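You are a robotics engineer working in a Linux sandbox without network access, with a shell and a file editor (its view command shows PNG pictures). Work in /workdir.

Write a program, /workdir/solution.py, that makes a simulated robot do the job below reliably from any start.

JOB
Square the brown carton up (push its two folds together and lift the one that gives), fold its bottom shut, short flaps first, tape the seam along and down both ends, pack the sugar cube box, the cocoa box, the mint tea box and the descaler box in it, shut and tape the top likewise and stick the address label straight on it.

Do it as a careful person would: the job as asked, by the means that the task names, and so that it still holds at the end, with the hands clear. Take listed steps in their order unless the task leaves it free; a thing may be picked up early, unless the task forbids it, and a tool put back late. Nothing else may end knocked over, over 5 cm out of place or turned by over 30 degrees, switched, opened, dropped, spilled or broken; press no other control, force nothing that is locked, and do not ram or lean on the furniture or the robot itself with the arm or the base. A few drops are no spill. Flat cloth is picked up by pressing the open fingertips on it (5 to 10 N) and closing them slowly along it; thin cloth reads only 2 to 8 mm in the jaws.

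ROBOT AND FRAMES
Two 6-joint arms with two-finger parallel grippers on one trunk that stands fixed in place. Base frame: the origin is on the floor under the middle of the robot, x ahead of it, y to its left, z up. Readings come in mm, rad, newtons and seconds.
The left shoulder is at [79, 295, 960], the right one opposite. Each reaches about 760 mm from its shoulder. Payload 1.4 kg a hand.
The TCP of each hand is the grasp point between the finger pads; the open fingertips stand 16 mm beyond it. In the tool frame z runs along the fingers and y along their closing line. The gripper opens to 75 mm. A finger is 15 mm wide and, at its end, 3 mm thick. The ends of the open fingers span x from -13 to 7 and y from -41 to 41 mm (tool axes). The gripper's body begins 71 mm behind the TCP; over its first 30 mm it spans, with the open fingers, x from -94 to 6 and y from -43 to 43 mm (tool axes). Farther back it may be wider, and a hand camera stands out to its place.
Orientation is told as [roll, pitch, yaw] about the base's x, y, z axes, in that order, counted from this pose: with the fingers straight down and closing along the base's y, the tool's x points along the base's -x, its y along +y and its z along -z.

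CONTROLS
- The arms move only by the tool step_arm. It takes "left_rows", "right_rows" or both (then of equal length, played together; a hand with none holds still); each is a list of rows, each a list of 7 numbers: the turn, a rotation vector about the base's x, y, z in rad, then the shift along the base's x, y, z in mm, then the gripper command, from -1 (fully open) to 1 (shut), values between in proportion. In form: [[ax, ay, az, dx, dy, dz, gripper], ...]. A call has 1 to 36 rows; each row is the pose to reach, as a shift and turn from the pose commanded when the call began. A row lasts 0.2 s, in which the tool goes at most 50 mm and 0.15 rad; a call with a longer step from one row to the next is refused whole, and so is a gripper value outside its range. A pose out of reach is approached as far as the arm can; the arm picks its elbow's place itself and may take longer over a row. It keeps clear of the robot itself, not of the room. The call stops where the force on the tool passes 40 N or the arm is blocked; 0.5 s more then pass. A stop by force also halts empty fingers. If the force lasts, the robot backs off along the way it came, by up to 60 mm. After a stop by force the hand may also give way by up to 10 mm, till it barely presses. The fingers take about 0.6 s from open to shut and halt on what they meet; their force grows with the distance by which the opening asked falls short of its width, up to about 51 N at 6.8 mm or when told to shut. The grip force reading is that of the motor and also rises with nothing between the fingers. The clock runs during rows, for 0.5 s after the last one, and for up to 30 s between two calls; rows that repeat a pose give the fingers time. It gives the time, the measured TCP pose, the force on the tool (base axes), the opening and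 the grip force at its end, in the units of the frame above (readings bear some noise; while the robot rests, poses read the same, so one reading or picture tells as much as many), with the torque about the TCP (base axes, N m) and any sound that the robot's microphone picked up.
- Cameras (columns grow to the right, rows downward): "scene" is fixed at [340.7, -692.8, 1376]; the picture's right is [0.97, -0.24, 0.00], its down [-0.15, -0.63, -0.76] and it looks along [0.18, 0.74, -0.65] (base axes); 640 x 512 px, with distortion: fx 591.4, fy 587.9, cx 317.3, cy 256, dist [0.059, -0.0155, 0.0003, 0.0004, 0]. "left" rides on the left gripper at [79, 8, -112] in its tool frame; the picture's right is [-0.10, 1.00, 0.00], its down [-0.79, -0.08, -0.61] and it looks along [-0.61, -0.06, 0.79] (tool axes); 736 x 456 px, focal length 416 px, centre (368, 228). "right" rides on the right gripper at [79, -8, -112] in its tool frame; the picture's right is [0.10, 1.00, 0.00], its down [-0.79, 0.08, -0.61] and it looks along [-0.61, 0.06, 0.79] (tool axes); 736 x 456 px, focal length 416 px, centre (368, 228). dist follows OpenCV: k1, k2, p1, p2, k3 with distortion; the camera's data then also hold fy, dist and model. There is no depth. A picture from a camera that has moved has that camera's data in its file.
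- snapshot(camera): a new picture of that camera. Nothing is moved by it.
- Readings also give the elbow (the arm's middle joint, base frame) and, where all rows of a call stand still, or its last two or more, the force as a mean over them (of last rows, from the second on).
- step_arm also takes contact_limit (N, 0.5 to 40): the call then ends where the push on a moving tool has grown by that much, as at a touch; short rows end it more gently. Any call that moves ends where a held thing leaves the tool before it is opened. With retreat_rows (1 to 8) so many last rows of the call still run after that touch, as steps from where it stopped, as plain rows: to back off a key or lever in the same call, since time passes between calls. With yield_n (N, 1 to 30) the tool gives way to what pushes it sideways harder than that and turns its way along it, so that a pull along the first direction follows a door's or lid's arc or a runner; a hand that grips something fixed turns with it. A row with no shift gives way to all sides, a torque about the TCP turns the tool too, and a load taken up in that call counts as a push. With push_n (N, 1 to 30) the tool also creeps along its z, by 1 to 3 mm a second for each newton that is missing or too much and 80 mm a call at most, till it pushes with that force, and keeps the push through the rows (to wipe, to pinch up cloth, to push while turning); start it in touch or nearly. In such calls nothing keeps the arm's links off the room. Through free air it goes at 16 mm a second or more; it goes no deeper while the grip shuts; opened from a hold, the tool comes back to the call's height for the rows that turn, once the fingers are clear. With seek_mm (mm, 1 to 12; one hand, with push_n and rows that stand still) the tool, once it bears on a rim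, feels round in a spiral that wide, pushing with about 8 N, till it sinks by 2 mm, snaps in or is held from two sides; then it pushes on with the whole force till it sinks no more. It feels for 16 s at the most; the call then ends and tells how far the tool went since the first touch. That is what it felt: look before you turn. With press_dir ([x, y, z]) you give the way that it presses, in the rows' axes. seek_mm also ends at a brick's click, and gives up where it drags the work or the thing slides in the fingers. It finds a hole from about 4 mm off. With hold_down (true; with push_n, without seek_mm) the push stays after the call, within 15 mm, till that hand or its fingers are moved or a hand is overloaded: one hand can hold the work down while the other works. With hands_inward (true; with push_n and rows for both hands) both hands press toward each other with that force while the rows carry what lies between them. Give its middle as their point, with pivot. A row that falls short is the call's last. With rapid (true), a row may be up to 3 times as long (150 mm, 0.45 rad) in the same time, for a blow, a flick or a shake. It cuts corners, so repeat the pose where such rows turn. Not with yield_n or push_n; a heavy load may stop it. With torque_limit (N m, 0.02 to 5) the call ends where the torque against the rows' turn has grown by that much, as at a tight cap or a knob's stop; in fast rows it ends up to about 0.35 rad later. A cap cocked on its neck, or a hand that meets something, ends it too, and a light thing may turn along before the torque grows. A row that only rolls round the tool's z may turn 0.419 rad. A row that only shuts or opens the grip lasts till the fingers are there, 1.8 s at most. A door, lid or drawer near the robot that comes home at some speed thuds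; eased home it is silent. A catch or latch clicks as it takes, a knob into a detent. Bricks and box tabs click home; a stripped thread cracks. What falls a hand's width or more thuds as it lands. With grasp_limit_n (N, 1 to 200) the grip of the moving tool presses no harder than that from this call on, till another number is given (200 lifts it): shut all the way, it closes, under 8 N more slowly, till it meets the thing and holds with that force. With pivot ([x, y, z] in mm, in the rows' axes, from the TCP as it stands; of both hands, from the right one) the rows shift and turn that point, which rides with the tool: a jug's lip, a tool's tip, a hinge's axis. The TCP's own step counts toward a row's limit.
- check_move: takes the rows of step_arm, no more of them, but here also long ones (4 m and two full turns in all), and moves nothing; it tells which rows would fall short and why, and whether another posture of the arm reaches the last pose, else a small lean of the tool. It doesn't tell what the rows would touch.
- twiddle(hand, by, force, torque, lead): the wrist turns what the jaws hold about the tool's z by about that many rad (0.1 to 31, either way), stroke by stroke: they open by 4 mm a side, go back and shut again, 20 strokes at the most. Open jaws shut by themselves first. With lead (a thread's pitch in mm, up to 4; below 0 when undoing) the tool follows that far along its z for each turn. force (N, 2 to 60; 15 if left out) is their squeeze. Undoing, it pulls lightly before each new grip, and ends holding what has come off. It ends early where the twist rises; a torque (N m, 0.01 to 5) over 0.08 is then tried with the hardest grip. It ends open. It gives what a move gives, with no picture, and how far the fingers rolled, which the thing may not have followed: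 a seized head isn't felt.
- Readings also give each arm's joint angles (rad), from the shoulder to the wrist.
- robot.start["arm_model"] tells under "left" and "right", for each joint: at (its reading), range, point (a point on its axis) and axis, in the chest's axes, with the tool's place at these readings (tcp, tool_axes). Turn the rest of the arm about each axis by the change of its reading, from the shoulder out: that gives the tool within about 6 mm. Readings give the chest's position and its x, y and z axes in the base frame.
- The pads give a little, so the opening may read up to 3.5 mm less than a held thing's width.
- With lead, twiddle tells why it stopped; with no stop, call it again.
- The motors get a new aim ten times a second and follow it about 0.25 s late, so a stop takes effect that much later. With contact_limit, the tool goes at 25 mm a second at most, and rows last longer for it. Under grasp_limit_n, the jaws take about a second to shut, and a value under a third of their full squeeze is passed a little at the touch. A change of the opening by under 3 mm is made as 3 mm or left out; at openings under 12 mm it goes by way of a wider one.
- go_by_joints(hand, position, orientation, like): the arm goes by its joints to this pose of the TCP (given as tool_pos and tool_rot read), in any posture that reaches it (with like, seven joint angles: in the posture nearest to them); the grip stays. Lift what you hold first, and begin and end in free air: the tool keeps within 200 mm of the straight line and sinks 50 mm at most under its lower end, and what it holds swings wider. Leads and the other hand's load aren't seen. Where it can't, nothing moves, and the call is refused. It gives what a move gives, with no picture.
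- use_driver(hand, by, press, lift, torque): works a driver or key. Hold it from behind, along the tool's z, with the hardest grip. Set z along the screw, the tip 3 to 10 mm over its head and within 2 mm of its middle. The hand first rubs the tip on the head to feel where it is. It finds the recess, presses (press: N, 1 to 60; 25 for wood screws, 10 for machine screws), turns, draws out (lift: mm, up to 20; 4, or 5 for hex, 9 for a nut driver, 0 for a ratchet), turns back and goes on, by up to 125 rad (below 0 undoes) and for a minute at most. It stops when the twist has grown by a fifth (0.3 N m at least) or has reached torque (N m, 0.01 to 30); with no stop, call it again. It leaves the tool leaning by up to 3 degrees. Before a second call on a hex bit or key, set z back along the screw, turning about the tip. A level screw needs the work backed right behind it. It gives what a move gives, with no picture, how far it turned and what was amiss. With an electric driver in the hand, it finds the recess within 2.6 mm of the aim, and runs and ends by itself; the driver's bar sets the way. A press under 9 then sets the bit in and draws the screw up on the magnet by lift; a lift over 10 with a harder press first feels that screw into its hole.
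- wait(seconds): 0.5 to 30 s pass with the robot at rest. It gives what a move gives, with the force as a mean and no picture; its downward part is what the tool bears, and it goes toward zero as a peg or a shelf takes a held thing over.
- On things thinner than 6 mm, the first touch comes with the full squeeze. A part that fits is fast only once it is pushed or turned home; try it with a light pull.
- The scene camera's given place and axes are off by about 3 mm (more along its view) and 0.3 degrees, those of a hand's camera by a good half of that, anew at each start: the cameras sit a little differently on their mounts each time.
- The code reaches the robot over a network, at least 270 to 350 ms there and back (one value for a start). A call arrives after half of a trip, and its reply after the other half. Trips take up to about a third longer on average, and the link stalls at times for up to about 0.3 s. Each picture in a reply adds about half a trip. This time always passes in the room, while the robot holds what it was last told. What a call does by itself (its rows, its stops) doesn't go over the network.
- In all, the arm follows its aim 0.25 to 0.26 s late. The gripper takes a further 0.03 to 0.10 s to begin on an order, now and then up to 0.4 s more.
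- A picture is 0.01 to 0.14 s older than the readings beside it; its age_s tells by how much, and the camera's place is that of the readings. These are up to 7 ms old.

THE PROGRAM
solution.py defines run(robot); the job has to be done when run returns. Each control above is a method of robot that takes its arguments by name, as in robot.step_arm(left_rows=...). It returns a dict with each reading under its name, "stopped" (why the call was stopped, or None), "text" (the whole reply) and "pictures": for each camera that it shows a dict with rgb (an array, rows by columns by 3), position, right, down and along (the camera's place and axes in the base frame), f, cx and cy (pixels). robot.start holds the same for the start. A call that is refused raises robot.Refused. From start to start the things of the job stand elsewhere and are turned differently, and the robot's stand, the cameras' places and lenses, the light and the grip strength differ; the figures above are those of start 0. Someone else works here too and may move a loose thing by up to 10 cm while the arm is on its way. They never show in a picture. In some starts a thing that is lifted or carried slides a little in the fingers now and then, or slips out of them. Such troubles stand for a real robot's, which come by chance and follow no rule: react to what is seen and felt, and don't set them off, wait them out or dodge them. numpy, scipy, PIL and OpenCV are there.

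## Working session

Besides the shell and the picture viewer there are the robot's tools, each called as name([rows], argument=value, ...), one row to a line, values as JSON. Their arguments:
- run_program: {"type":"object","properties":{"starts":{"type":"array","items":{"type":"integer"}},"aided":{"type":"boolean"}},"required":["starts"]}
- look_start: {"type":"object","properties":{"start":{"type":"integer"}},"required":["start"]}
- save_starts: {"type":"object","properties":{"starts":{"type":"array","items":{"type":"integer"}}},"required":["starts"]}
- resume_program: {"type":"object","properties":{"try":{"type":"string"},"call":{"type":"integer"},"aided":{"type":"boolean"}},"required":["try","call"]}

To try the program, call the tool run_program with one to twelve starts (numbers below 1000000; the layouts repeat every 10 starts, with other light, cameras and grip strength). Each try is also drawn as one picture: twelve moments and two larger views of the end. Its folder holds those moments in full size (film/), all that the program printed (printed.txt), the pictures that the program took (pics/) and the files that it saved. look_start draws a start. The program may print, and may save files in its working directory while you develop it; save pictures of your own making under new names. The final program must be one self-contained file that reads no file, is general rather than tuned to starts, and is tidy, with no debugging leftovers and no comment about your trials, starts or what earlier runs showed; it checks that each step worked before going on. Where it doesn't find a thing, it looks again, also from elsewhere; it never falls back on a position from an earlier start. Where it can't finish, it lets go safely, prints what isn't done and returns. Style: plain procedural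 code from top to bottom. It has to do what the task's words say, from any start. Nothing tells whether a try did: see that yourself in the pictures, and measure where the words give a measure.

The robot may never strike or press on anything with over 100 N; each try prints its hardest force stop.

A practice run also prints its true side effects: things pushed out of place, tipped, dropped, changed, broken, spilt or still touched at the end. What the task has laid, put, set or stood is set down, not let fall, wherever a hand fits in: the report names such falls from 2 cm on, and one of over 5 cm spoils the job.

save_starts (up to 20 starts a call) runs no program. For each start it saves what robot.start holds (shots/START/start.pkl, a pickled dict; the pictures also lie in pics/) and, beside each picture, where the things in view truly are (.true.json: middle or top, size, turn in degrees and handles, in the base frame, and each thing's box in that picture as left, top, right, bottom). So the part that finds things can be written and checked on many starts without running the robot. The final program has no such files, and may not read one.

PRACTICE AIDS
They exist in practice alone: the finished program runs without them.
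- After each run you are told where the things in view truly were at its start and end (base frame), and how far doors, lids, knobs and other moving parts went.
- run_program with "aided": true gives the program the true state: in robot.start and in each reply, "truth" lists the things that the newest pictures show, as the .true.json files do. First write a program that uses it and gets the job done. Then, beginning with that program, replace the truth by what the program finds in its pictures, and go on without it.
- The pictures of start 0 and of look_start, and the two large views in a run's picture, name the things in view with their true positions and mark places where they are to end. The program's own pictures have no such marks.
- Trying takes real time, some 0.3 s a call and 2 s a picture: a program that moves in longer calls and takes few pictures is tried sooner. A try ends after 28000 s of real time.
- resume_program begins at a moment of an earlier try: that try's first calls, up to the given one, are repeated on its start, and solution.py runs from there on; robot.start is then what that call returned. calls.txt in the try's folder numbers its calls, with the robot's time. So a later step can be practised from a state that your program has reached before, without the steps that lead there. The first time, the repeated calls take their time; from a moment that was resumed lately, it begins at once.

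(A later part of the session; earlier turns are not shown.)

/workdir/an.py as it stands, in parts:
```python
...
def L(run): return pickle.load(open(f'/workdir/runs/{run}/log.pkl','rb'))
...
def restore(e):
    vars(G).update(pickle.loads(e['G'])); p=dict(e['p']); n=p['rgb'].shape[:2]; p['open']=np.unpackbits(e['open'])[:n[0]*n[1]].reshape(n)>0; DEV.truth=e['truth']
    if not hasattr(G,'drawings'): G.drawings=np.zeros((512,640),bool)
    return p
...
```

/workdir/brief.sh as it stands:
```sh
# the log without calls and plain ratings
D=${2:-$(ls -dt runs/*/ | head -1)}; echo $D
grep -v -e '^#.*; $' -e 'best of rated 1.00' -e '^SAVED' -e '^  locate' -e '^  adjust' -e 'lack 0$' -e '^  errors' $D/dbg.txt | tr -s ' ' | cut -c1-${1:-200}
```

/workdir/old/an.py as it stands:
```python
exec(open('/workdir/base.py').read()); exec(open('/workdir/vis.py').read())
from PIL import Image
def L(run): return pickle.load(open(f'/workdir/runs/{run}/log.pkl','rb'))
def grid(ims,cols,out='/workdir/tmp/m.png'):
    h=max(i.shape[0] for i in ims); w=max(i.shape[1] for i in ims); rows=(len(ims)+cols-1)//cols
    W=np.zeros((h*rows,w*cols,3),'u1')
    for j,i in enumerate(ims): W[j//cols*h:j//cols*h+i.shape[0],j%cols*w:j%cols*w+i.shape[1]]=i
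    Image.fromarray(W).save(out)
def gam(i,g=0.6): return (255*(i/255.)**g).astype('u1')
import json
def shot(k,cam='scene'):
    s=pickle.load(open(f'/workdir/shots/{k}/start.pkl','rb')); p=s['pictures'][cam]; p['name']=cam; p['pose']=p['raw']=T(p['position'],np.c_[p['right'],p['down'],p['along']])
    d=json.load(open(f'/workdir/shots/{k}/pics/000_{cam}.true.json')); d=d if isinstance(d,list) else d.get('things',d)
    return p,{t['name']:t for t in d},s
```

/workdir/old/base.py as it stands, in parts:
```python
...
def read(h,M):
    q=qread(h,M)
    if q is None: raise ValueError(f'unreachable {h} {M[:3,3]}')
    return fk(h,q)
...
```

```bash
cd /workdir && sed -n 201,390p sight.py; cat dry.py
```

```text
        axes=np.linalg.inv(s[[4,2,1]]-s[0]); eye=(p['pose'][:3,3]-s[0])@axes; ray=(points-s[0])@axes-eye+1e-9; a,b=-eye/ray,(1-eye)/ray
        behind|=np.minimum(a,b).max(-1)<np.minimum(np.maximum(a,b).min(-1),0.997)
    return behind
def rims(slabs):
    """Points along the three free edges of each of these flaps."""
    corners=(slabs[:,[0,2,6,4]]+slabs[:,[1,3,7,5]])/2; t=np.linspace(0.1,0.9,16)[:,None]
    return corners[:,:3,None]*(1-t)+corners[:,1:,None]*t
def flap_support(p,c,flap,turns):
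    """For each of these angles of a flap, the length of its rim that a picture bears out less the length that it belies."""
    points=rims(np.array([panels(folded(flap,turn,c))[4+flap] for turn in turns])); pixels=project(p,points); others=np.delete(panels(c),4+flap,0)
    run=pixels[:,:,-1:]-pixels[:,:,:1]; length=norm(run,axis=3); normals=run[...,::-1]*[1,-1]/length[...,None]
    at=pixels[...,None,:]+normals[...,None,:]*np.array([-2,0,2.])[:,None]; card=lookup(coloured(p,'card'),at).any(-1); at=at.reshape(-1,3,2).astype('f4')
    profile=cv2.remap(np.log(balanced(p,0.8).sum(2)+0.6),at[...,0],at[...,1],cv2.INTER_LINEAR); a,b,d=profile.T.reshape(3,*card.shape)
    edge=np.minimum(np.maximum(abs(a-d),1.5*(np.minimum(a,d)-b))/0.2,1)*card
    near=cv2.polylines(np.zeros(p['open'].shape,'u1'),project(p,rims(others[4:])[:,:,[0,-1]]).reshape(-1,2,2).clip(-5e3,5e3).astype('i4'),False,1,7)
    shown=lookup(p['open']&(near==0),pixels)&~hidden(p,points,others)
    return (shown*(edge-0.3)*length).mean(2).sum(1)*depth(p,c.frame[:3,3])/p['f']
def fit_carton(pictures,c,span):
    """Fit a state of the carton to the pictures: its place, its skew and, where it stands, its upper flaps."""
    loose=[] if lying(c) else [flap for flap in upper_flaps(c) if c.flaps[flap]!=SHUT]; place=ap(c.frame,centre(c))
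    def state(dx,dy,turn,skew=0.,*bends):
        new=carton(slid(c.frame,dx,dy,turn,centre(c)),max(c.skew+skew,0.03),c.flaps); new.flaps[loose[:len(bends)]]+=bends
        return new
    def shape(*x): return panels(state(*x))
    def cover(x):
        """Card within the outline less all else within it, in square mm."""
        parts=shape(*x); return sum((paint(p,parts)*weight).sum() for p,weight in zip(pictures,weights))/len(pictures)
    pictures=[behind_things(p,place) for p in pictures]
    for p in pictures:
        if p['name']=='scene': p['open']&=~G.drawings
    weights=[(coloured(p,'card')*2.-1)*p['open']*(depth(p,place)/p['f'])**2 for p in pictures]
    x=np.r_[search(pictures,'card',shape,span,14,np.linspace(-0.7,0.7,15)),0]; spread=[30,30,0.3,0.1]
    if lying(c): x[3]=max(np.arange(-0.4,0.41,0.1),key=lambda skew: cover([*x[:3],skew])-700*abs(skew))
    x=np.r_[refine(pictures,'card',shape,x,spread,(14,7)).x,np.zeros(len(loose))]
    for k,flap in enumerate(loose):
        bends=np.arange(-0.12,0.13,0.03) if c.flaps[flap]==G.carton.flaps[flap] else np.arange(-1.6,2.3,0.03)-c.flaps[flap]
        support=sum(flap_support(p,state(*x),flap,c.flaps[flap]+bends) for p in pictures)
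        x[4+k]=bends[np.argmax(support-np.minimum(100*abs(bends),20+20*abs(bends)))]
        DEV.sup[k]=support
    fit=refine(pictures,'card',shape,x,spread+[0.03]*len(loose),(7,4,2.5))
    fit.carton=state(*fit.x); fit.cover=cover(fit.x); fit.good=fit.agree>0.6 and fit.seen>0.35 and doubt(fit)<3
    log('  carton',[p['name'] for p in pictures],fit.x[:2],np.degrees(fit.x[2:]),'seen %.2f agree %.2f doubt %.1f cover %.0f'%(fit.seen,fit.agree,doubt(fit),fit.cover))
    return fit

#### Looking
# Where things are first looked for, how far round that, and by how much they may be turned.
USUAL={'leaflet':((710,-80),160,0.45),'tape gun':((630,-440),170,0.6),'label':((630,220),170,0.7),**{name:((440,240),240,PI/2) for name in sorted(BOXES,reverse=True)}}
def looking(h,target,heading,elevation,distance,row=110,roll=0.):
    """Tool pose whose camera has the target in this row, above the fingers."""
    along=Rz(heading)@Ry(elevation)@EX; right=Rz(heading)@EY
    R=np.c_[right,np.cross(along,right),along]@Rz(roll)@Rx(np.arctan2(row-228,416))
    return pose(target-along*distance,R)@inv(mount(h))
def overlook(h,target,distance,aside=0.,elevation=1.15):
    """A picture of the target from a free pose of a hand, or None where there is none."""
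    things=obstacles(); heading=azimuth(target-shoulder(h))+aside
    ways=product(np.arange(-1.2,1.21,0.3),np.arange(-0.45,0.31,0.15),(1,1.2,0.85,1.45))
    for turn,rise,scale in sorted(ways,key=lambda way: abs(way[0])*0.4+abs(way[1])+abs(way[2]-1)):
        M=looking(h,target,heading+turn,elevation+rise,distance*scale)
        if room(h,M)>0.1 and M[0,3]>180 and M[2,3]>TABLE+120 and clearances(h,angles(h,M),75,things).min()>25:
            travel(**{h:M},openings={h:75}); return snap(h)
    return None
def glances(h,target,distance):
    """Pictures of the surroundings of a place, each from elsewhere."""
    for offset,aside,scale in(((0,0),0,1),((0,0),0.7,1.3),((80,0),-0.7,1.3),((-80,80),0,1.3),((-80,-80),0,1.3),((80,80),0,1.3)):
        p=overlook(h,target+np.r_[offset,0],distance*scale,aside)
        if p is not None: yield p
def find(name,scene=None):
    """Find a thing in a picture of the scene, or else with a hand's camera."""
    place,span,turn=USUAL[name]; guess=G.things.get(name,pose([*place,TABLE])); h='right' if name in('tape gun','leaflet') else 'left'
    target=ap(guess,np.concatenate(appearance(name)[1]).mean(0)); M=locate(name,[scene or snap('scene')],guess,span,turn)
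    if M is None:
        for p in glances(h,target,350):
            M=locate(name,[p],guess,span,turn)
            if M is not None: break
    require(M is not None,f'the {name} is not to be seen'); G.things[name]=M; compare(name)
def spot(name,h):
    """Take a thing's place anew from a hand close over it. It must still be about where it was."""
    M=locate(name,[snap(h)],G.things[name],20,0.2); G.sought=name
    require(M is not None and alike(M,G.things[name],25,0.25),f'the {name} is not where it was'); G.things[name]=M; compare(name)
def see_carton(*states,span=130,retreat=True):
    """Find the carton, which is in one of these states. Where it is hidden and the arms may retreat, look again and from elsewhere."""
    def judge(pictures):
        fit=max((fit_carton(pictures,c,span) for c in states),key=lambda fit: fit.cover)
        if fit.good: G.carton=fit.carton; G.outcomes=[]; compare('carton')
        return fit.good
    if judge([snap('scene')]) or not retreat: return
    park(); scene=snap('scene')
    if judge([scene]): return
    for h in SIDE:
        for p in glances(h,ap(states[0].frame,centre(states[0])),450):
            if judge([scene,p]): return
        park(h)
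    raise Trouble('the carton is not to be seen')
def confirm_carton():
    """With the hands about to touch it, check that the carton has not been moved meanwhile."""
    fit=fit_carton([snap('scene')],G.carton,130); same=alike(middle(fit.carton),middle(),8,0.07); compare('carton',fit.carton)
    require(same or not fit.good and fit.seen<0.5,'the carton is not where it was')
def choose_parking(p):
    """For each arm, the posture out of the way that hides least of the table from the scene camera."""
    table=paint(p,[block((280,-430,TABLE),(660,330,TABLE+150))])
    postures=[np.r_[swing,bends,PI/2,0] for swing in(-0.9,-1.4,-0.4) for bends in((0,1.7,1.2),(-0.5,2.1,1.2))]
    for h in SIDE: G.park[h]=min(postures,key=lambda q: (arm_shadow(p,h,q)&table).sum()+400*abs(q[0]+0.9))
def survey():
    """Find the flat carton and all the other things."""
    park(); p=snap('scene'); G.drawings=np.zeros_like(p['open']); G.things.clear()
    see_carton(G.carton or flat(pose([470,-30,TABLE],Rz(-PI/2))),span=200); G.carton=flat(G.carton.frame); balance(p,G.carton)
    for name in USUAL: find(name,p)
    G.homes=dict(G.things); G.table_front=np.concatenate([panels(G.carton),*map(solids,BOXES)])[...,0].min()
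    G.things['beyond the boxes']=pose([0,max(G.things[name][1,3] for name in BOXES)+120,TABLE])
    drawn=coloured(p,'card')&(paint(p,solids('leaflet'))>0)
    G.drawings=cv2.dilate(drawn.astype('u1'),np.ones((5,5),'u1'))>0
def balance(p,c):
    """Set a camera's colours by the card."""
    G.gains[p['name']]=CARD_COLOUR/np.median(p['rgb'][(paint(p,panels(c))>0)&p['open']],0)

#### Calibration
# Expected size of an arm's errors: six joint offsets, then shift and turn of its base and of its camera.
ARM_SPREAD=np.array([2.5,6,6,8,6,8,10,5,4,1.5,3,1.5,2,2,3,0.8,0.8,0.8])
SCENE_SPREAD=np.array([3,3,6,1,1,1])
def aloft(h,q):
    """Whether a hand is well above all that stands on the table, and over the middle of it."""
    points=ap(forward(h,q),np.concatenate(hand_parts(75)))
    return points[:,2].min()>TABLE+100 and 170<points[:,0].min() and points[:,0].max()<630 and (points[:,1]*SIDE[h]).min()>-280
def calibration_views(h,p,count):
    """Postures from which a hand's camera sees the flat carton, chosen to tell most about the arm's errors."""
    random=np.random.default_rng(1); parts=panels(G.carton); options=[]
    for _ in range(4000):
        target=ap(G.carton.frame,[*random.uniform([0,-70],[150,70]),0])
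        turn,*way=random.uniform([-1.7,0.7,230,70,-0.9],[1.7,1.7,430,150,0.9])
        M=looking(h,target,azimuth(target-shoulder(h))+turn,*way)
        if room(h,M)<0.12 or not aloft(h,angles(h,M)): continue
        q=angles(h,M); view=dict(p,pose=M@mount(h)); i,j,t,normals=outline(view,parts,20); points=between(parts,i,j,t); pixels=project(view,points)
        shown=lookup(p['open'],pixels)
        def moved(camera): return ((project(dict(p,pose=camera),points)-pixels)*normals).sum(1)[shown]
        own=np.array([moved(view['pose']@nudge(d)) for d in np.eye(6)])
        if shown.mean()<0.4 or np.linalg.eigvalsh(own@own.T)[0]<0.04: continue
        effect=np.array([moved(posed(h,q,G.errors[h]+d)@mount(h)@nudge(d[12:])) for d in np.diag(ARM_SPREAD)/10])
        options.append((q,effect@effect.T*3))
        if len(options)==80: break
    known=np.eye(18); chosen=[]
    for _ in range(min(count,len(options))):
        q,gain=options.pop(np.argmax([np.linalg.slogdet(known+gain)[1] for _,gain in options])); known=known+gain; chosen.append(q)
    return chosen
def resect(p,radii):
    """A camera's pose in the flat carton's frame from one picture, with the weights that it deserves; or None."""
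    given=inv(G.carton.frame)@p['pose']; parts=panels(flat(np.eye(4)))
    fit=refine([p],'card',lambda *x: ap(p['pose']@inv(given@nudge(x)),parts),np.zeros(6),[40]*6,radii)
    if fit.agree<0.7: return None
    noise=np.linalg.inv(fit.known)*(2.5/4)**-2+np.diag([.5,.5,.5,1,1,1])*(0.02 if p['name']=='scene' else 0.3)
    return p,given@nudge(fit.x),np.linalg.cholesky(np.linalg.inv(noise)).T*0.6
def adjust(sightings):
    """Fit the errors of both arms and of the scene camera, and the carton's place, to all the sightings."""
    def misfit(x):
        errors=dict(zip(('left','right','scene'),np.split(x[:42],[18,36]))); back=inv(slid(G.carton.frame,*x[42:44],x[44]/200)); terms=[]
        for p,seen,weights in sightings:
            E=inv(seen)@back@camera_pose(p,errors[p['name']]); terms.append(weights@np.r_[E[:3,3],rotvec(E[:3,:3])*200])
        return np.concatenate(terms+[x/np.r_[ARM_SPREAD,ARM_SPREAD,SCENE_SPREAD,30,30,30]])
    fit=least_squares(misfit,np.r_[G.errors['left'],G.errors['right'],G.errors['scene'],0,0,0],loss='cauchy' if len(sightings)>6 else 'soft_l1',f_scale=2.5,max_nfev=15); x=fit.x
    G.errors=dict(zip(('left','right','scene'),np.split(x[:42],[18,36]))); G.carton=flat(slid(G.carton.frame,*x[42:44],x[44]/200))
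    for h in SIDE: G.aim[h]=posed(h,G.q[h])
    log('  adjust',len(sightings),'rms %.2f'%np.sqrt(np.mean(fit.fun**2)))
def calibrate():
    """Learn where the arms and cameras truly are by looking at the flat carton from many postures."""
    G.errors={'left':np.zeros(18),'right':np.zeros(18),'scene':np.zeros(6)}; park(); first=snap('scene')
    darkest=first['rgb'].min(2); G.gains['scene']=2.25/np.median(first['rgb'][darkest>np.percentile(darkest,93)],0)
    G.carton=G.carton or flat(pose([470,-30,TABLE],Rz(-PI/2))); see_carton(G.carton,span=200); G.carton=flat(G.carton.frame); balance(first,G.carton)
    sightings=[s for s in[resect(behind_things(first,G.carton.frame[:3,3]),(6,4,2.5))] if s]
    for h in('right','left'):
        views=calibration_views(h,snap(h),12); before=len(sightings); log('  views',len(views))
        while views:
            q=views.pop(np.argmin([abs(q-G.q[h]).max() for q in views]))
            if not all(aloft(h,between) for between in np.linspace(G.q[h],q,10)): travel(**{h:posed(h,np.array([0.3,0.2,1.5,1.2,PI/2,0]))})
            travel(**{h:posed(h,q)}); p=snap(h)
            if len(sightings)==before: balance(p,G.carton)
            sighting=resect(p,(40,24,12,6,3,2))
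            if sighting:
                sightings.append(sighting); balance(p,G.carton)
                if len(sightings)-before<4: adjust(sightings)
        park(h); require(len(sightings)-before>=6,f'the {h} camera did not find the carton often enough'); adjust(sightings)
    fit=fit_carton([snap('scene')],G.carton,130); log('  errors',G.errors)
    require(not fit.good or alike(fit.carton.frame,G.carton.frame,8,0.04),'the carton has been moved')
import os,sys,json,glob
os.makedirs('/workdir/tmp/dry',exist_ok=True)
for f in ('core','sight','steps','main','dev'): exec(compile(open(f'/workdir/{f}.py').read(),f'/workdir/{f}.py','exec'))
os.chdir('/workdir/tmp/dry')
V='-v' in sys.argv; NOTES=[]
def log(*a):
    s=' '.join(map(str,a))
    if V: print(s)
    if 'best of' in s and float(s.split()[3])<0.6 and 'leans' not in s or 'lack' in s and 'gap' in s and float(s.split()[-3])<12: NOTES.append(s.strip().replace('best of rated ','').split('.<')[0])
def layout(k):
    T={}
    for s in range(k,50,10):
        for f in glob.glob(f'/workdir/shots/{s}/pics/*.true.json'):
            d=json.load(open(f)); d=d if isinstance(d,list) else d.get('things',d)
            for t in d: T[t['name']]=t
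    return T
def leaflet(k,name='leaflet'):
    path=f'/workdir/tmp/dry/{name}{k}.npy'
    for j in range(k,50,10):
        if os.path.exists(path): break
        s=pickle.load(open(f'/workdir/shots/{j}/start.pkl','rb')); G.last=s; G.robot=SimpleNamespace(snapshot=lambda camera: s); p=real_snap('scene')
        balance(p,G.carton); M=locate(name,[p],pose([*USUAL[name][0],TABLE]),*USUAL[name][1:])
        if M is not None: np.save(path,M)
    if not os.path.exists(path): print('MISSING',k,name); return {2:pose([614,269,825],Rz(0))}[k]
    return np.load(path)
real_snap,real_play,real_require=snap,play,require
real_press=press; PLAIN={}
def press(h,M,force,point=TIP):
    P=real_press(h,M,force,point); PLAIN[P.tobytes()]=M; return P
real_move=move
def move(stride,turn=None,hold=0,openings={},**goals):
    goals={h:way if isinstance(way,list) else [way] for h,way in goals.items()}
    line=sys._getframe(1).f_lineno
    for h,way in goals.items(): worst('room',room(h,*way),h+f' pressed line {line} #{np.argmin([room(h,M) for M in way])}')
    return real_move(stride,turn,hold,openings,**{h:[P if G.held[h] and h=='right' else PLAIN.get(P.tobytes(),P) for P in way] for h,way in goals.items()})
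class Mock:
    Refused=KeyError; start=None
    def step_arm(s,**k): return dict(G.last,text='snap',stopped=None)
    def wait(s,seconds): return G.last
def here(h): return G.aim[h]
def joints(h): return G.q[h]
def width(h): return G.opening[h]
def snap(name): return dict(open=np.zeros((2,2),bool))
def settle(*a,**k): pass
def spot(*a): pass
def find(*a): pass
def confirm_carton(): pass
def see_carton(*states,**k): G.carton=states[0]
def compare(*a): pass
def require(c,m):
    if not c and 'reach' in m: raise Trouble(m)
W={}
def worst(key,value,tag):
    if value<W.get(key,(1e9,))[0]: W[key]=(value,tag)
def play(paths,openings={},**options):
    names=list(G.things); groups=[cloud(solids(n),12) for n in names]; points=np.concatenate(groups); first=np.cumsum([0]+[len(g) for g in groups[:-1]])
    for i in range(0,len(next(iter(paths.values()))),2):
        q=dict(G.q)
        for h in paths:
            worst('room',room(h,paths[h][i]),h); q[h]=angles(h,paths[h][i])
            if q[h] is None: raise Trouble('out of reach '+h)
        for h in paths:
            M=paths[h][i]; w=G.opening[h]; balls=np.r_[links(h,q[h]),carried(h,M)]
            gaps=np.minimum.reduceat(np.minimum((cdist(points,balls[:,:3])-balls[:,3]).min(1),hand_gaps(M,w,points)),first)
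            for n,g in zip(names,gaps):
                if n not in SPARE and g<W.get('thing',(1e9,))[0]:
                    P=groups[names.index(n)]; j=hand_gaps(M,w,P).argmin(); worst('thing',g,f'{h} {n} tcp{M[:3,3].round()} at{P[j].round()} tool{ap(inv(M),P[j]).round()}')
            worst('table',hand_height(M,w),h)
        ML=posed('left',q['left']); MR=posed('right',q['right']); V=np.concatenate(hand_parts(G.opening['right'])); V=ap(MR,np.r_[V,(V+np.roll(V,1,0))/2,(V+np.roll(V,2,0))/2,(V+np.roll(V,4,0))/2][:len(V)*4])
        o=np.r_[links('right',q['right']),carried('right',MR)]; a=links('left',q['left'])
        worst('arms',min((cdist(a[:,:3],o[:,:3])-a[:,3:]-o[:,3]).min(),hand_gaps(ML,G.opening['left'],V).min(),(hand_gaps(ML,G.opening['left'],o[:,:3])-o[:,3]).min(),(hand_gaps(MR,G.opening['right'],a[:,:3])-a[:,3]).min()),f'L{ap(inv(middle()),ML[:3,3]).round()} R{ap(inv(middle()),MR[:3,3]).round()}')
    real_play(paths,openings,**options); return 'snap'
for k in [int(a) for a in sys.argv[1:] if a.isdigit()]:
    T=layout(k); s=pickle.load(open(f'/workdir/shots/{k}/start.pkl','rb')); G.last=s; G.errors={'left':np.zeros(18),'right':np.zeros(18),'scene':np.zeros(6)}
    G.sent,G.q,G.aim,G.lag,G.trim,G.park,G.things,G.held,G.load,G.weight=({} for _ in range(10)); G.opening={h:75. for h in SIDE}; G.adrift=set(); G.gun_home=None; G.outcomes=[]
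    G.sizes={name:np.array(size,float) for name,(_,size) in BOXES.items()}; G.gains={}
    for h in SIDE: G.park[h]=np.array([-0.9,0,1.7,1.2,PI/2,0]); G.q[h]=np.delete(s[h+'_joint angles'],2); release(h)
    G.carton=flat(true_carton(T,flat(np.eye(4))).frame); F=G.carton.frame; G.carton=flat(pose([*F[:2,3],TABLE],Rz(azimuth(F[:3,0])))); G.things['leaflet']=leaflet(k); G.robot=Mock()
    for h in SIDE: G.q[h]=G.park[h]; G.aim[h]=posed(h,G.q[h]); G.sent[h]=G.aim[h]; G.lag[h]=np.zeros(6); G.trim[h]=np.zeros(6)
    for n in ('tape gun','label',*BOXES): G.things[n]=true_thing(T,n) if true_thing(T,n) is not None else leaflet(k,n); G.robot=Mock()
    G.things['beyond the boxes']=pose([0,max(G.things[name][1,3] for name in BOXES)+120,TABLE])
    G.homes=dict(G.things); G.table_front=np.concatenate([panels(G.carton),*map(solids,BOXES)])[...,0].min(); print('== layout',k,'front',G.table_front.round())
    first=2
    if os.environ.get('FROM'): load(Mock(),os.environ['FROM']); G.robot=Mock(); first=int(os.environ['FROM'].split('_')[-1])+1
    for name,step,*args in JOB[first:]:
        W.clear(); NOTES.clear(); t0=time.time(); SPARE=[a for a in args if isinstance(a,str)]+['tape gun']*('tape' in step.__name__[:4] or 'gun' in name)+['label']*('label' in name); err=''
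        try: step(*args)
        except Trouble as e: err=str(e)+str([fr.lineno for fr in traceback.extract_tb(e.__traceback__) if 'steps' in fr.filename])
        bad=[f'{key} {v:.2f} {tag}' for key,(v,tag) in W.items() if v<{'room':0.04,'thing':4,'table':3,'arms':6}[key]]; M=middle()
        if bad or NOTES or err or '-a' in sys.argv or time.time()-t0>12: print(f'  {name}: ->',M[:2,3].round(),round(np.degrees(azimuth(M[:3,1]))),'%.0fs'%(time.time()-t0),bad or '',NOTES or '',err,flush=True)
        if err or name==os.environ.get('UPTO'): break
```

```bash
cd /workdir && ls runs/092_start12 runs/092_start12/pics | head -40; sh brief.sh 200 | head -60; cat an.py
```

```text
runs/092_start12:
calls.txt
dbg.txt
film
film.png
log.pkl
pics
printed.txt
solution.py

runs/092_start12/pics:
433_scene.json
433_scene.png
437_left.json
437_left.png
441_scene.json
441_scene.png
442_scene.json
442_scene.png
444_left.json
444_left.png
runs/092_start12/
== 13 pack the sugar cube box 1s 06:21:00
TROUBLE the sugar cube box is not where it was Traceback (most recent call last):
 File "solution.py", line 1061, in take_box
 travel({'left':75},left=G.things[name]@grasp@above); settle('left'); spot(name,'left'); P=G.things[name]@grasp
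 ~~~~^^^^^^^^^^^^^
 File "solution.py", line 571, in spot
 require(M is not None and alike(M,G.things[name],25,0.25),f'the {name} is not where it was'); G.things[name]=M; compare(name)
 ~~~~~~~^^^^^^^^^^^^^^^^^^^^^^^^^^^^^^^^^^^^^^^^^^^^^^^^^^^^^^^^^^^^^^^^^^^^^^^^^^^^^^^^^^^^^
 File "solution.py", line 21, in require
 if not condition: raise Trouble(complaint)
 ^^^^^^^^^^^^^^^^^^^^^^^^
<run_path>.Trouble: the sugar cube box is not where it was

 carton ['scene'] [ 0. -0.1] [-0. -0. -0.4 0.1 0.1 0.2] seen 1.00 agree 0.99 doubt 0.3 cover 66265
 SEE carton [425. -37. 804.] 118 sk 88 [ 90 90 90 90 1 -49 0 -70]
 SEE mint tea box [482. 243. 770.] -1 err [-2.5 -0.8 0. ] -0.6
 SEE tape gun [ 627. -309. 779.] 47 err [1.1 7.2 0. ] 2.0
 SEE label [612. 269. 825.] 0 err [-2.4 0.2 0. ] 0.4
 SEE leaflet [694. -61. 750.] 0
 SEE cocoa box [358. 343. 770.] -1 err [-2.3 -1.1 0. ] -0.6
 SEE descaler box [483. 343. 765.] -1 err [-2.4 -1. 0. ] -0.9
 SEE sugar cube box [359. 156. 768.] 6 err [-4.3 1. 0. ] -0.7
 best of rated -0.64 @4 free_box.<locals>.ratings
 route left 1 17 lack 2 
#384 t=1057 L [325.8 167.5 830.8] e=[19.2 17.8 5. ] F=[-1.3 1.7 3.9] w=74.6; ["left hand out of reach, approached as far as the arm can: row 20 (row 20: the arm would meet the robot's body; short by 2
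TROUBLE a move was cut short (out of reach) Traceback (most recent call last):
 File "solution.py", line 1061, in take_box
 travel({'left':75},left=G.things[name]@grasp@above); settle('left'); spot(name,'left'); P=G.things[name]@grasp
 ~~~~~~^^^^^^^^^^^^^^^^^^^^^^^^^^^^^^^^^^^^^^^^^^^^^
 File "solution.py", line 291, in travel
 play({h:path},{h:[G.opening[h]]*half+[opening]*(len(path)-half)})
 ~~~~^^^^^^^^^^^^^^^^^^^^^^^^^^^^^^^^^^^^^^^^^^^^^^^^^^^^^^^^^^^^^
 File "solution.py", line 176, in play
 raise Trouble(f"a move was cut short ({G.last['stopped'] or 'out of reach'})")
<run_path>.Trouble: a move was cut short (out of reach)

#387 t=1060 L [324.5 167.5 830.6] e=[ 31.7 5.9 -30.2] F=[ 3.2 -1.4 -3.7] w=74.6; ["left hand out of reach, approached as far as the arm can: row 1 (row 1: the arm would meet the robot's body; short by
TROUBLE a move was cut short (out of reach) Traceback (most recent call last):
 File "solution.py", line 1131, in free_hands
 if near: move(10,**{h:toward(h,G.aim[h],EZ*45 if G.held[h] else G.aim[h][:3,2]*-45) for h in near})
 ~~~~^^^^^^^^^^^^^^^^^^^^^^^^^^^^^^^^^^^^^^^^^^^^^^^^^^^^^^^^^^^^^^^^^^^^^^^^^^^^^^^^^^^^^^
 File "solution.py", line 191, in move
 return play({h:path+path[-1:]*hold for h,path in paths.items()},openings)
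 File "solution.py", line 176, in play
 raise Trouble(f"a move was cut short ({G.last['stopped'] or 'out of reach'})")
<run_path>.Trouble: a move was cut short (out of reach)

#390 t=1063 L [324.7 167.8 830.3] e=[ 32.9 6. -30.1] F=[ 0.1 0.7 -0.5] w=74.6; ["left hand out of reach, approached as far as the arm can: row 1 (row 1: the arm would meet the robot's body; short by 1
TROUBLE a move was cut short (out of reach) Traceback (most recent call last):
 File "solution.py", line 1131, in free_hands
 if near: move(10,**{h:toward(h,G.aim[h],EZ*45 if G.held[h] else G.aim[h][:3,2]*-45) for h in near})
 ~~~~^^^^^^^^^^^^^^^^^^^^^^^^^^^^^^^^^^^^^^^^^^^^^^^^^^^^^^^^^^^^^^^^^^^^^^^^^^^^^^^^^^^^^^
 File "solution.py", line 191, in move
 return play({h:path+path[-1:]*hold for h,path in paths.items()},openings)
 File "solution.py", line 176, in play
 raise Trouble(f"a move was cut short ({G.last['stopped'] or 'out of reach'})")
<run_path>.Trouble: a move was cut short (out of reach)

== END 06:21:30
for f in ('core','sight','dev'): exec(compile(open(f'/workdir/{f}.py').read(),f,'exec'))
import json
DEV.truth={}
from PIL import Image
def log(*a):
    if VERB: print(*a)
VERB=True
def fresh():
    G.__dict__.update(errors={'left':np.zeros(18),'right':np.zeros(18),'scene':np.zeros(6)},gains={},things={},carton=None,load={h:np.zeros((0,4)) for h in SIDE},sizes={n:np.array(b[1],float) for n,b in BOXES.items()})
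def shot(k,cam='scene'):
    s=pickle.load(open(f'/workdir/shots/{k}/start.pkl','rb')); fresh(); G.last=s
    G.robot=SimpleNamespace(snapshot=lambda camera: s); p=snap(cam)
    d=json.load(open(f'/workdir/shots/{k}/pics/000_{cam}.true.json')); d=d if isinstance(d,list) else d.get('things',d)
    return p,{t['name']:t for t in d},s
def L(run): return pickle.load(open(f'/workdir/runs/{run}/log.pkl','rb'))
def grid(ims,cols,out='/workdir/tmp/m.png'):
    h=max(i.shape[0] for i in ims); w=max(i.shape[1] for i in ims); rows=(len(ims)+cols-1)//cols
    W=np.zeros((h*rows,w*cols,3),'u1')
    for j,i in enumerate(ims): W[j//cols*h:j//cols*h+i.shape[0],j%cols*w:j%cols*w+i.shape[1]]=i
    Image.fromarray(W).save(out)
def gam(i,g=0.6): return (255*(i/255.)**g).astype('u1')
def draw(p,parts,img=None,col=(0,255,0)):
    if img is None: img=gam(p['rgb']); img[~p['open']]=img[~p['open']]//2+np.array([60,0,60],'u1')
    i,j,t,n=outline(p,parts,4)
    for u in project(p,between(parts,i,j,t)): cv2.circle(img,(u*4).astype(int).clip(-9999,9999).tolist(),3,col,-1,cv2.LINE_AA,2)
    return img
def small(i,f): return cv2.resize(i,None,fx=f,fy=f,interpolation=cv2.INTER_AREA)
def restore(e):
    vars(G).update(pickle.loads(e['G'])); p=dict(e['p']); n=p['rgb'].shape[:2]; p['open']=np.unpackbits(e['open'])[:n[0]*n[1]].reshape(n)>0; DEV.truth=e['truth']
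    if not hasattr(G,'drawings'): G.drawings=np.zeros((512,640),bool)
    return p
def plot(curves,size=(440,260)):
    img=np.full((size[1],size[0],3),255,'u1'); X=np.degrees(np.arange(-1.6,2.3,0.03))
    def at(x,y): return np.c_[(np.asarray(x)+95)/230*size[0],size[1]-(np.asarray(y)+100)/340*size[1]].astype('i4')
    for a in(-90,-45,0,45,90): cv2.polylines(img,[at([a,a],[-100,240])],0,(200,200,200))
    for y in(0,100): cv2.polylines(img,[at([-95,135],[y,y])],0,(200,200,200))
    for j,col in enumerate([(255,0,0),(0,160,0),(0,0,255),(0,0,0)]): cv2.polylines(img,[at(X,curves[j])],0,col)
    return img
```

View /workdir/runs/092_start12/pics/442_scene.png

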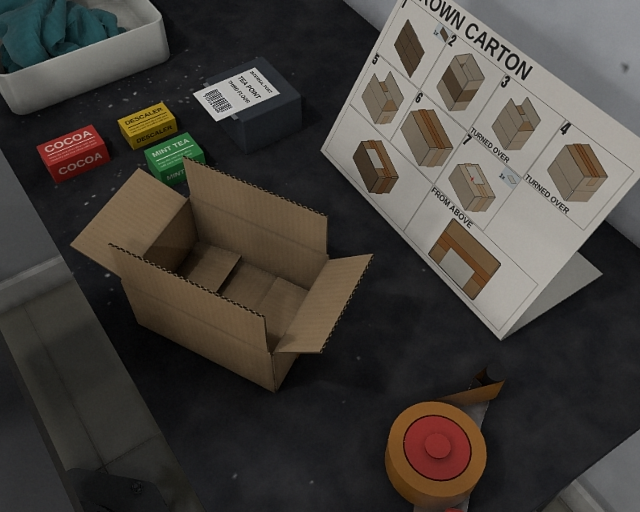

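```bash
cd /workdir && grep -n "384" runs/092_start12/dbg.txt | cut -c1-600; cat > t.py <<'E'
exec(open('an.py').read())
P=L('092_start12'); p=restore(P[-1])
import re
print(open('runs/092_start12/calls.txt').read()[-1500:])
E
python3 t.py; grep -n "TRUNK" *.py | cut -c1-160; cat brief.sh
```

```text
42:#384 t=1057 L [325.8 167.5 830.8] e=[19.2 17.8  5. ] F=[-1.3  1.7  3.9] w=74.6; ["left hand out of reach, approached as far as the arm can: row 20 (row 20: the arm would meet the robot's body; short by 25.0 mm and 0.087 rad)"]
21 875.9 s step_arm
322 884.1 s step_arm
323 886.4 s step_arm
324 889.1 s step_arm
325 890.5 s step_arm
326 892.6 s step_arm
327 899.3 s step_arm
328 903.9 s step_arm
329 904.1 s snapshot
330 910.5 s step_arm
331 915.0 s step_arm
332 915.4 s snapshot
333 917.2 s step_arm
334 918.4 s step_arm
335 919.6 s step_arm
336 920.9 s step_arm
337 923.9 s step_arm
338 929.0 s step_arm
339 931.8 s step_arm
340 938.7 s step_arm
341 944.1 s step_arm
342 944.5 s snapshot
343 954.1 s step_arm
344 955.7 s step_arm
345 956.1 s snapshot
346 957.8 s step_arm
347 959.0 s step_arm
348 960.3 s step_arm
349 962.1 s step_arm
350 963.4 s step_arm
351 964.6 s step_arm
352 966.6 s step_arm
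353 974.7 s step_arm
354 976.0 s step_arm
355 977.2 s step_arm
356 979.4 s step_arm
357 981.3 s step_arm
358 986.7 s step_arm
359 987.0 s snapshot
360 992.8 s step_arm
361 997.4 s step_arm
362 997.7 s snapshot
363 999.8 s step_arm
364 1001.1 s step_arm
365 1002.3 s step_arm
366 1004.4 s step_arm
367 1010.5 s step_arm
368 1016.3 s wait
369 1019.8 s step_arm
370 1024.3 s step_arm
371 1028.3 s step_arm
372 1028.6 s snapshot
373 1032.2 s step_arm
374 1033.4 s step_arm
375 1034.6 s step_arm
376 1035.0 s snapshot
377 1036.4 s step_arm
378 1038.2 s step_arm
379 1041.1 s step_arm
380 1041.5 s snapshot
381 1042.5 s snapshot
382 1049.0 s step_arm
383 1049.3 s snapshot
384 1056.7 s step_arm
385 1057.8 s go_by_joints
386 1058.8 s step_arm
387 1059.8 s step_arm
388 1060.9 s go_by_joints
389 1061.9 s step_arm
390 1062.9 s step_arm

core.py:210:TRUNK=block((98,-280,760),(102,280,920))
core.py:237:    groups=[cloud(solids(name),15) for name in G.things]+[cloud([TRUNK],25)]
solution.py:210:TRUNK=block((98,-280,760),(102,280,920))
solution.py:237:    groups=[cloud(solids(name),15) for name in G.things]+[cloud([TRUNK],25)]
# the log without calls and plain ratings
D=${2:-$(ls -dt runs/*/ | head -1)}; echo $D
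grep -v -e '^#.*; $' -e 'best of rated 1.00' -e '^SAVED' -e '^  locate' -e '^  adjust' -e 'lack 0$' -e '^  errors' $D/dbg.txt | tr -s ' ' | cut -c1-${1:-200}
```

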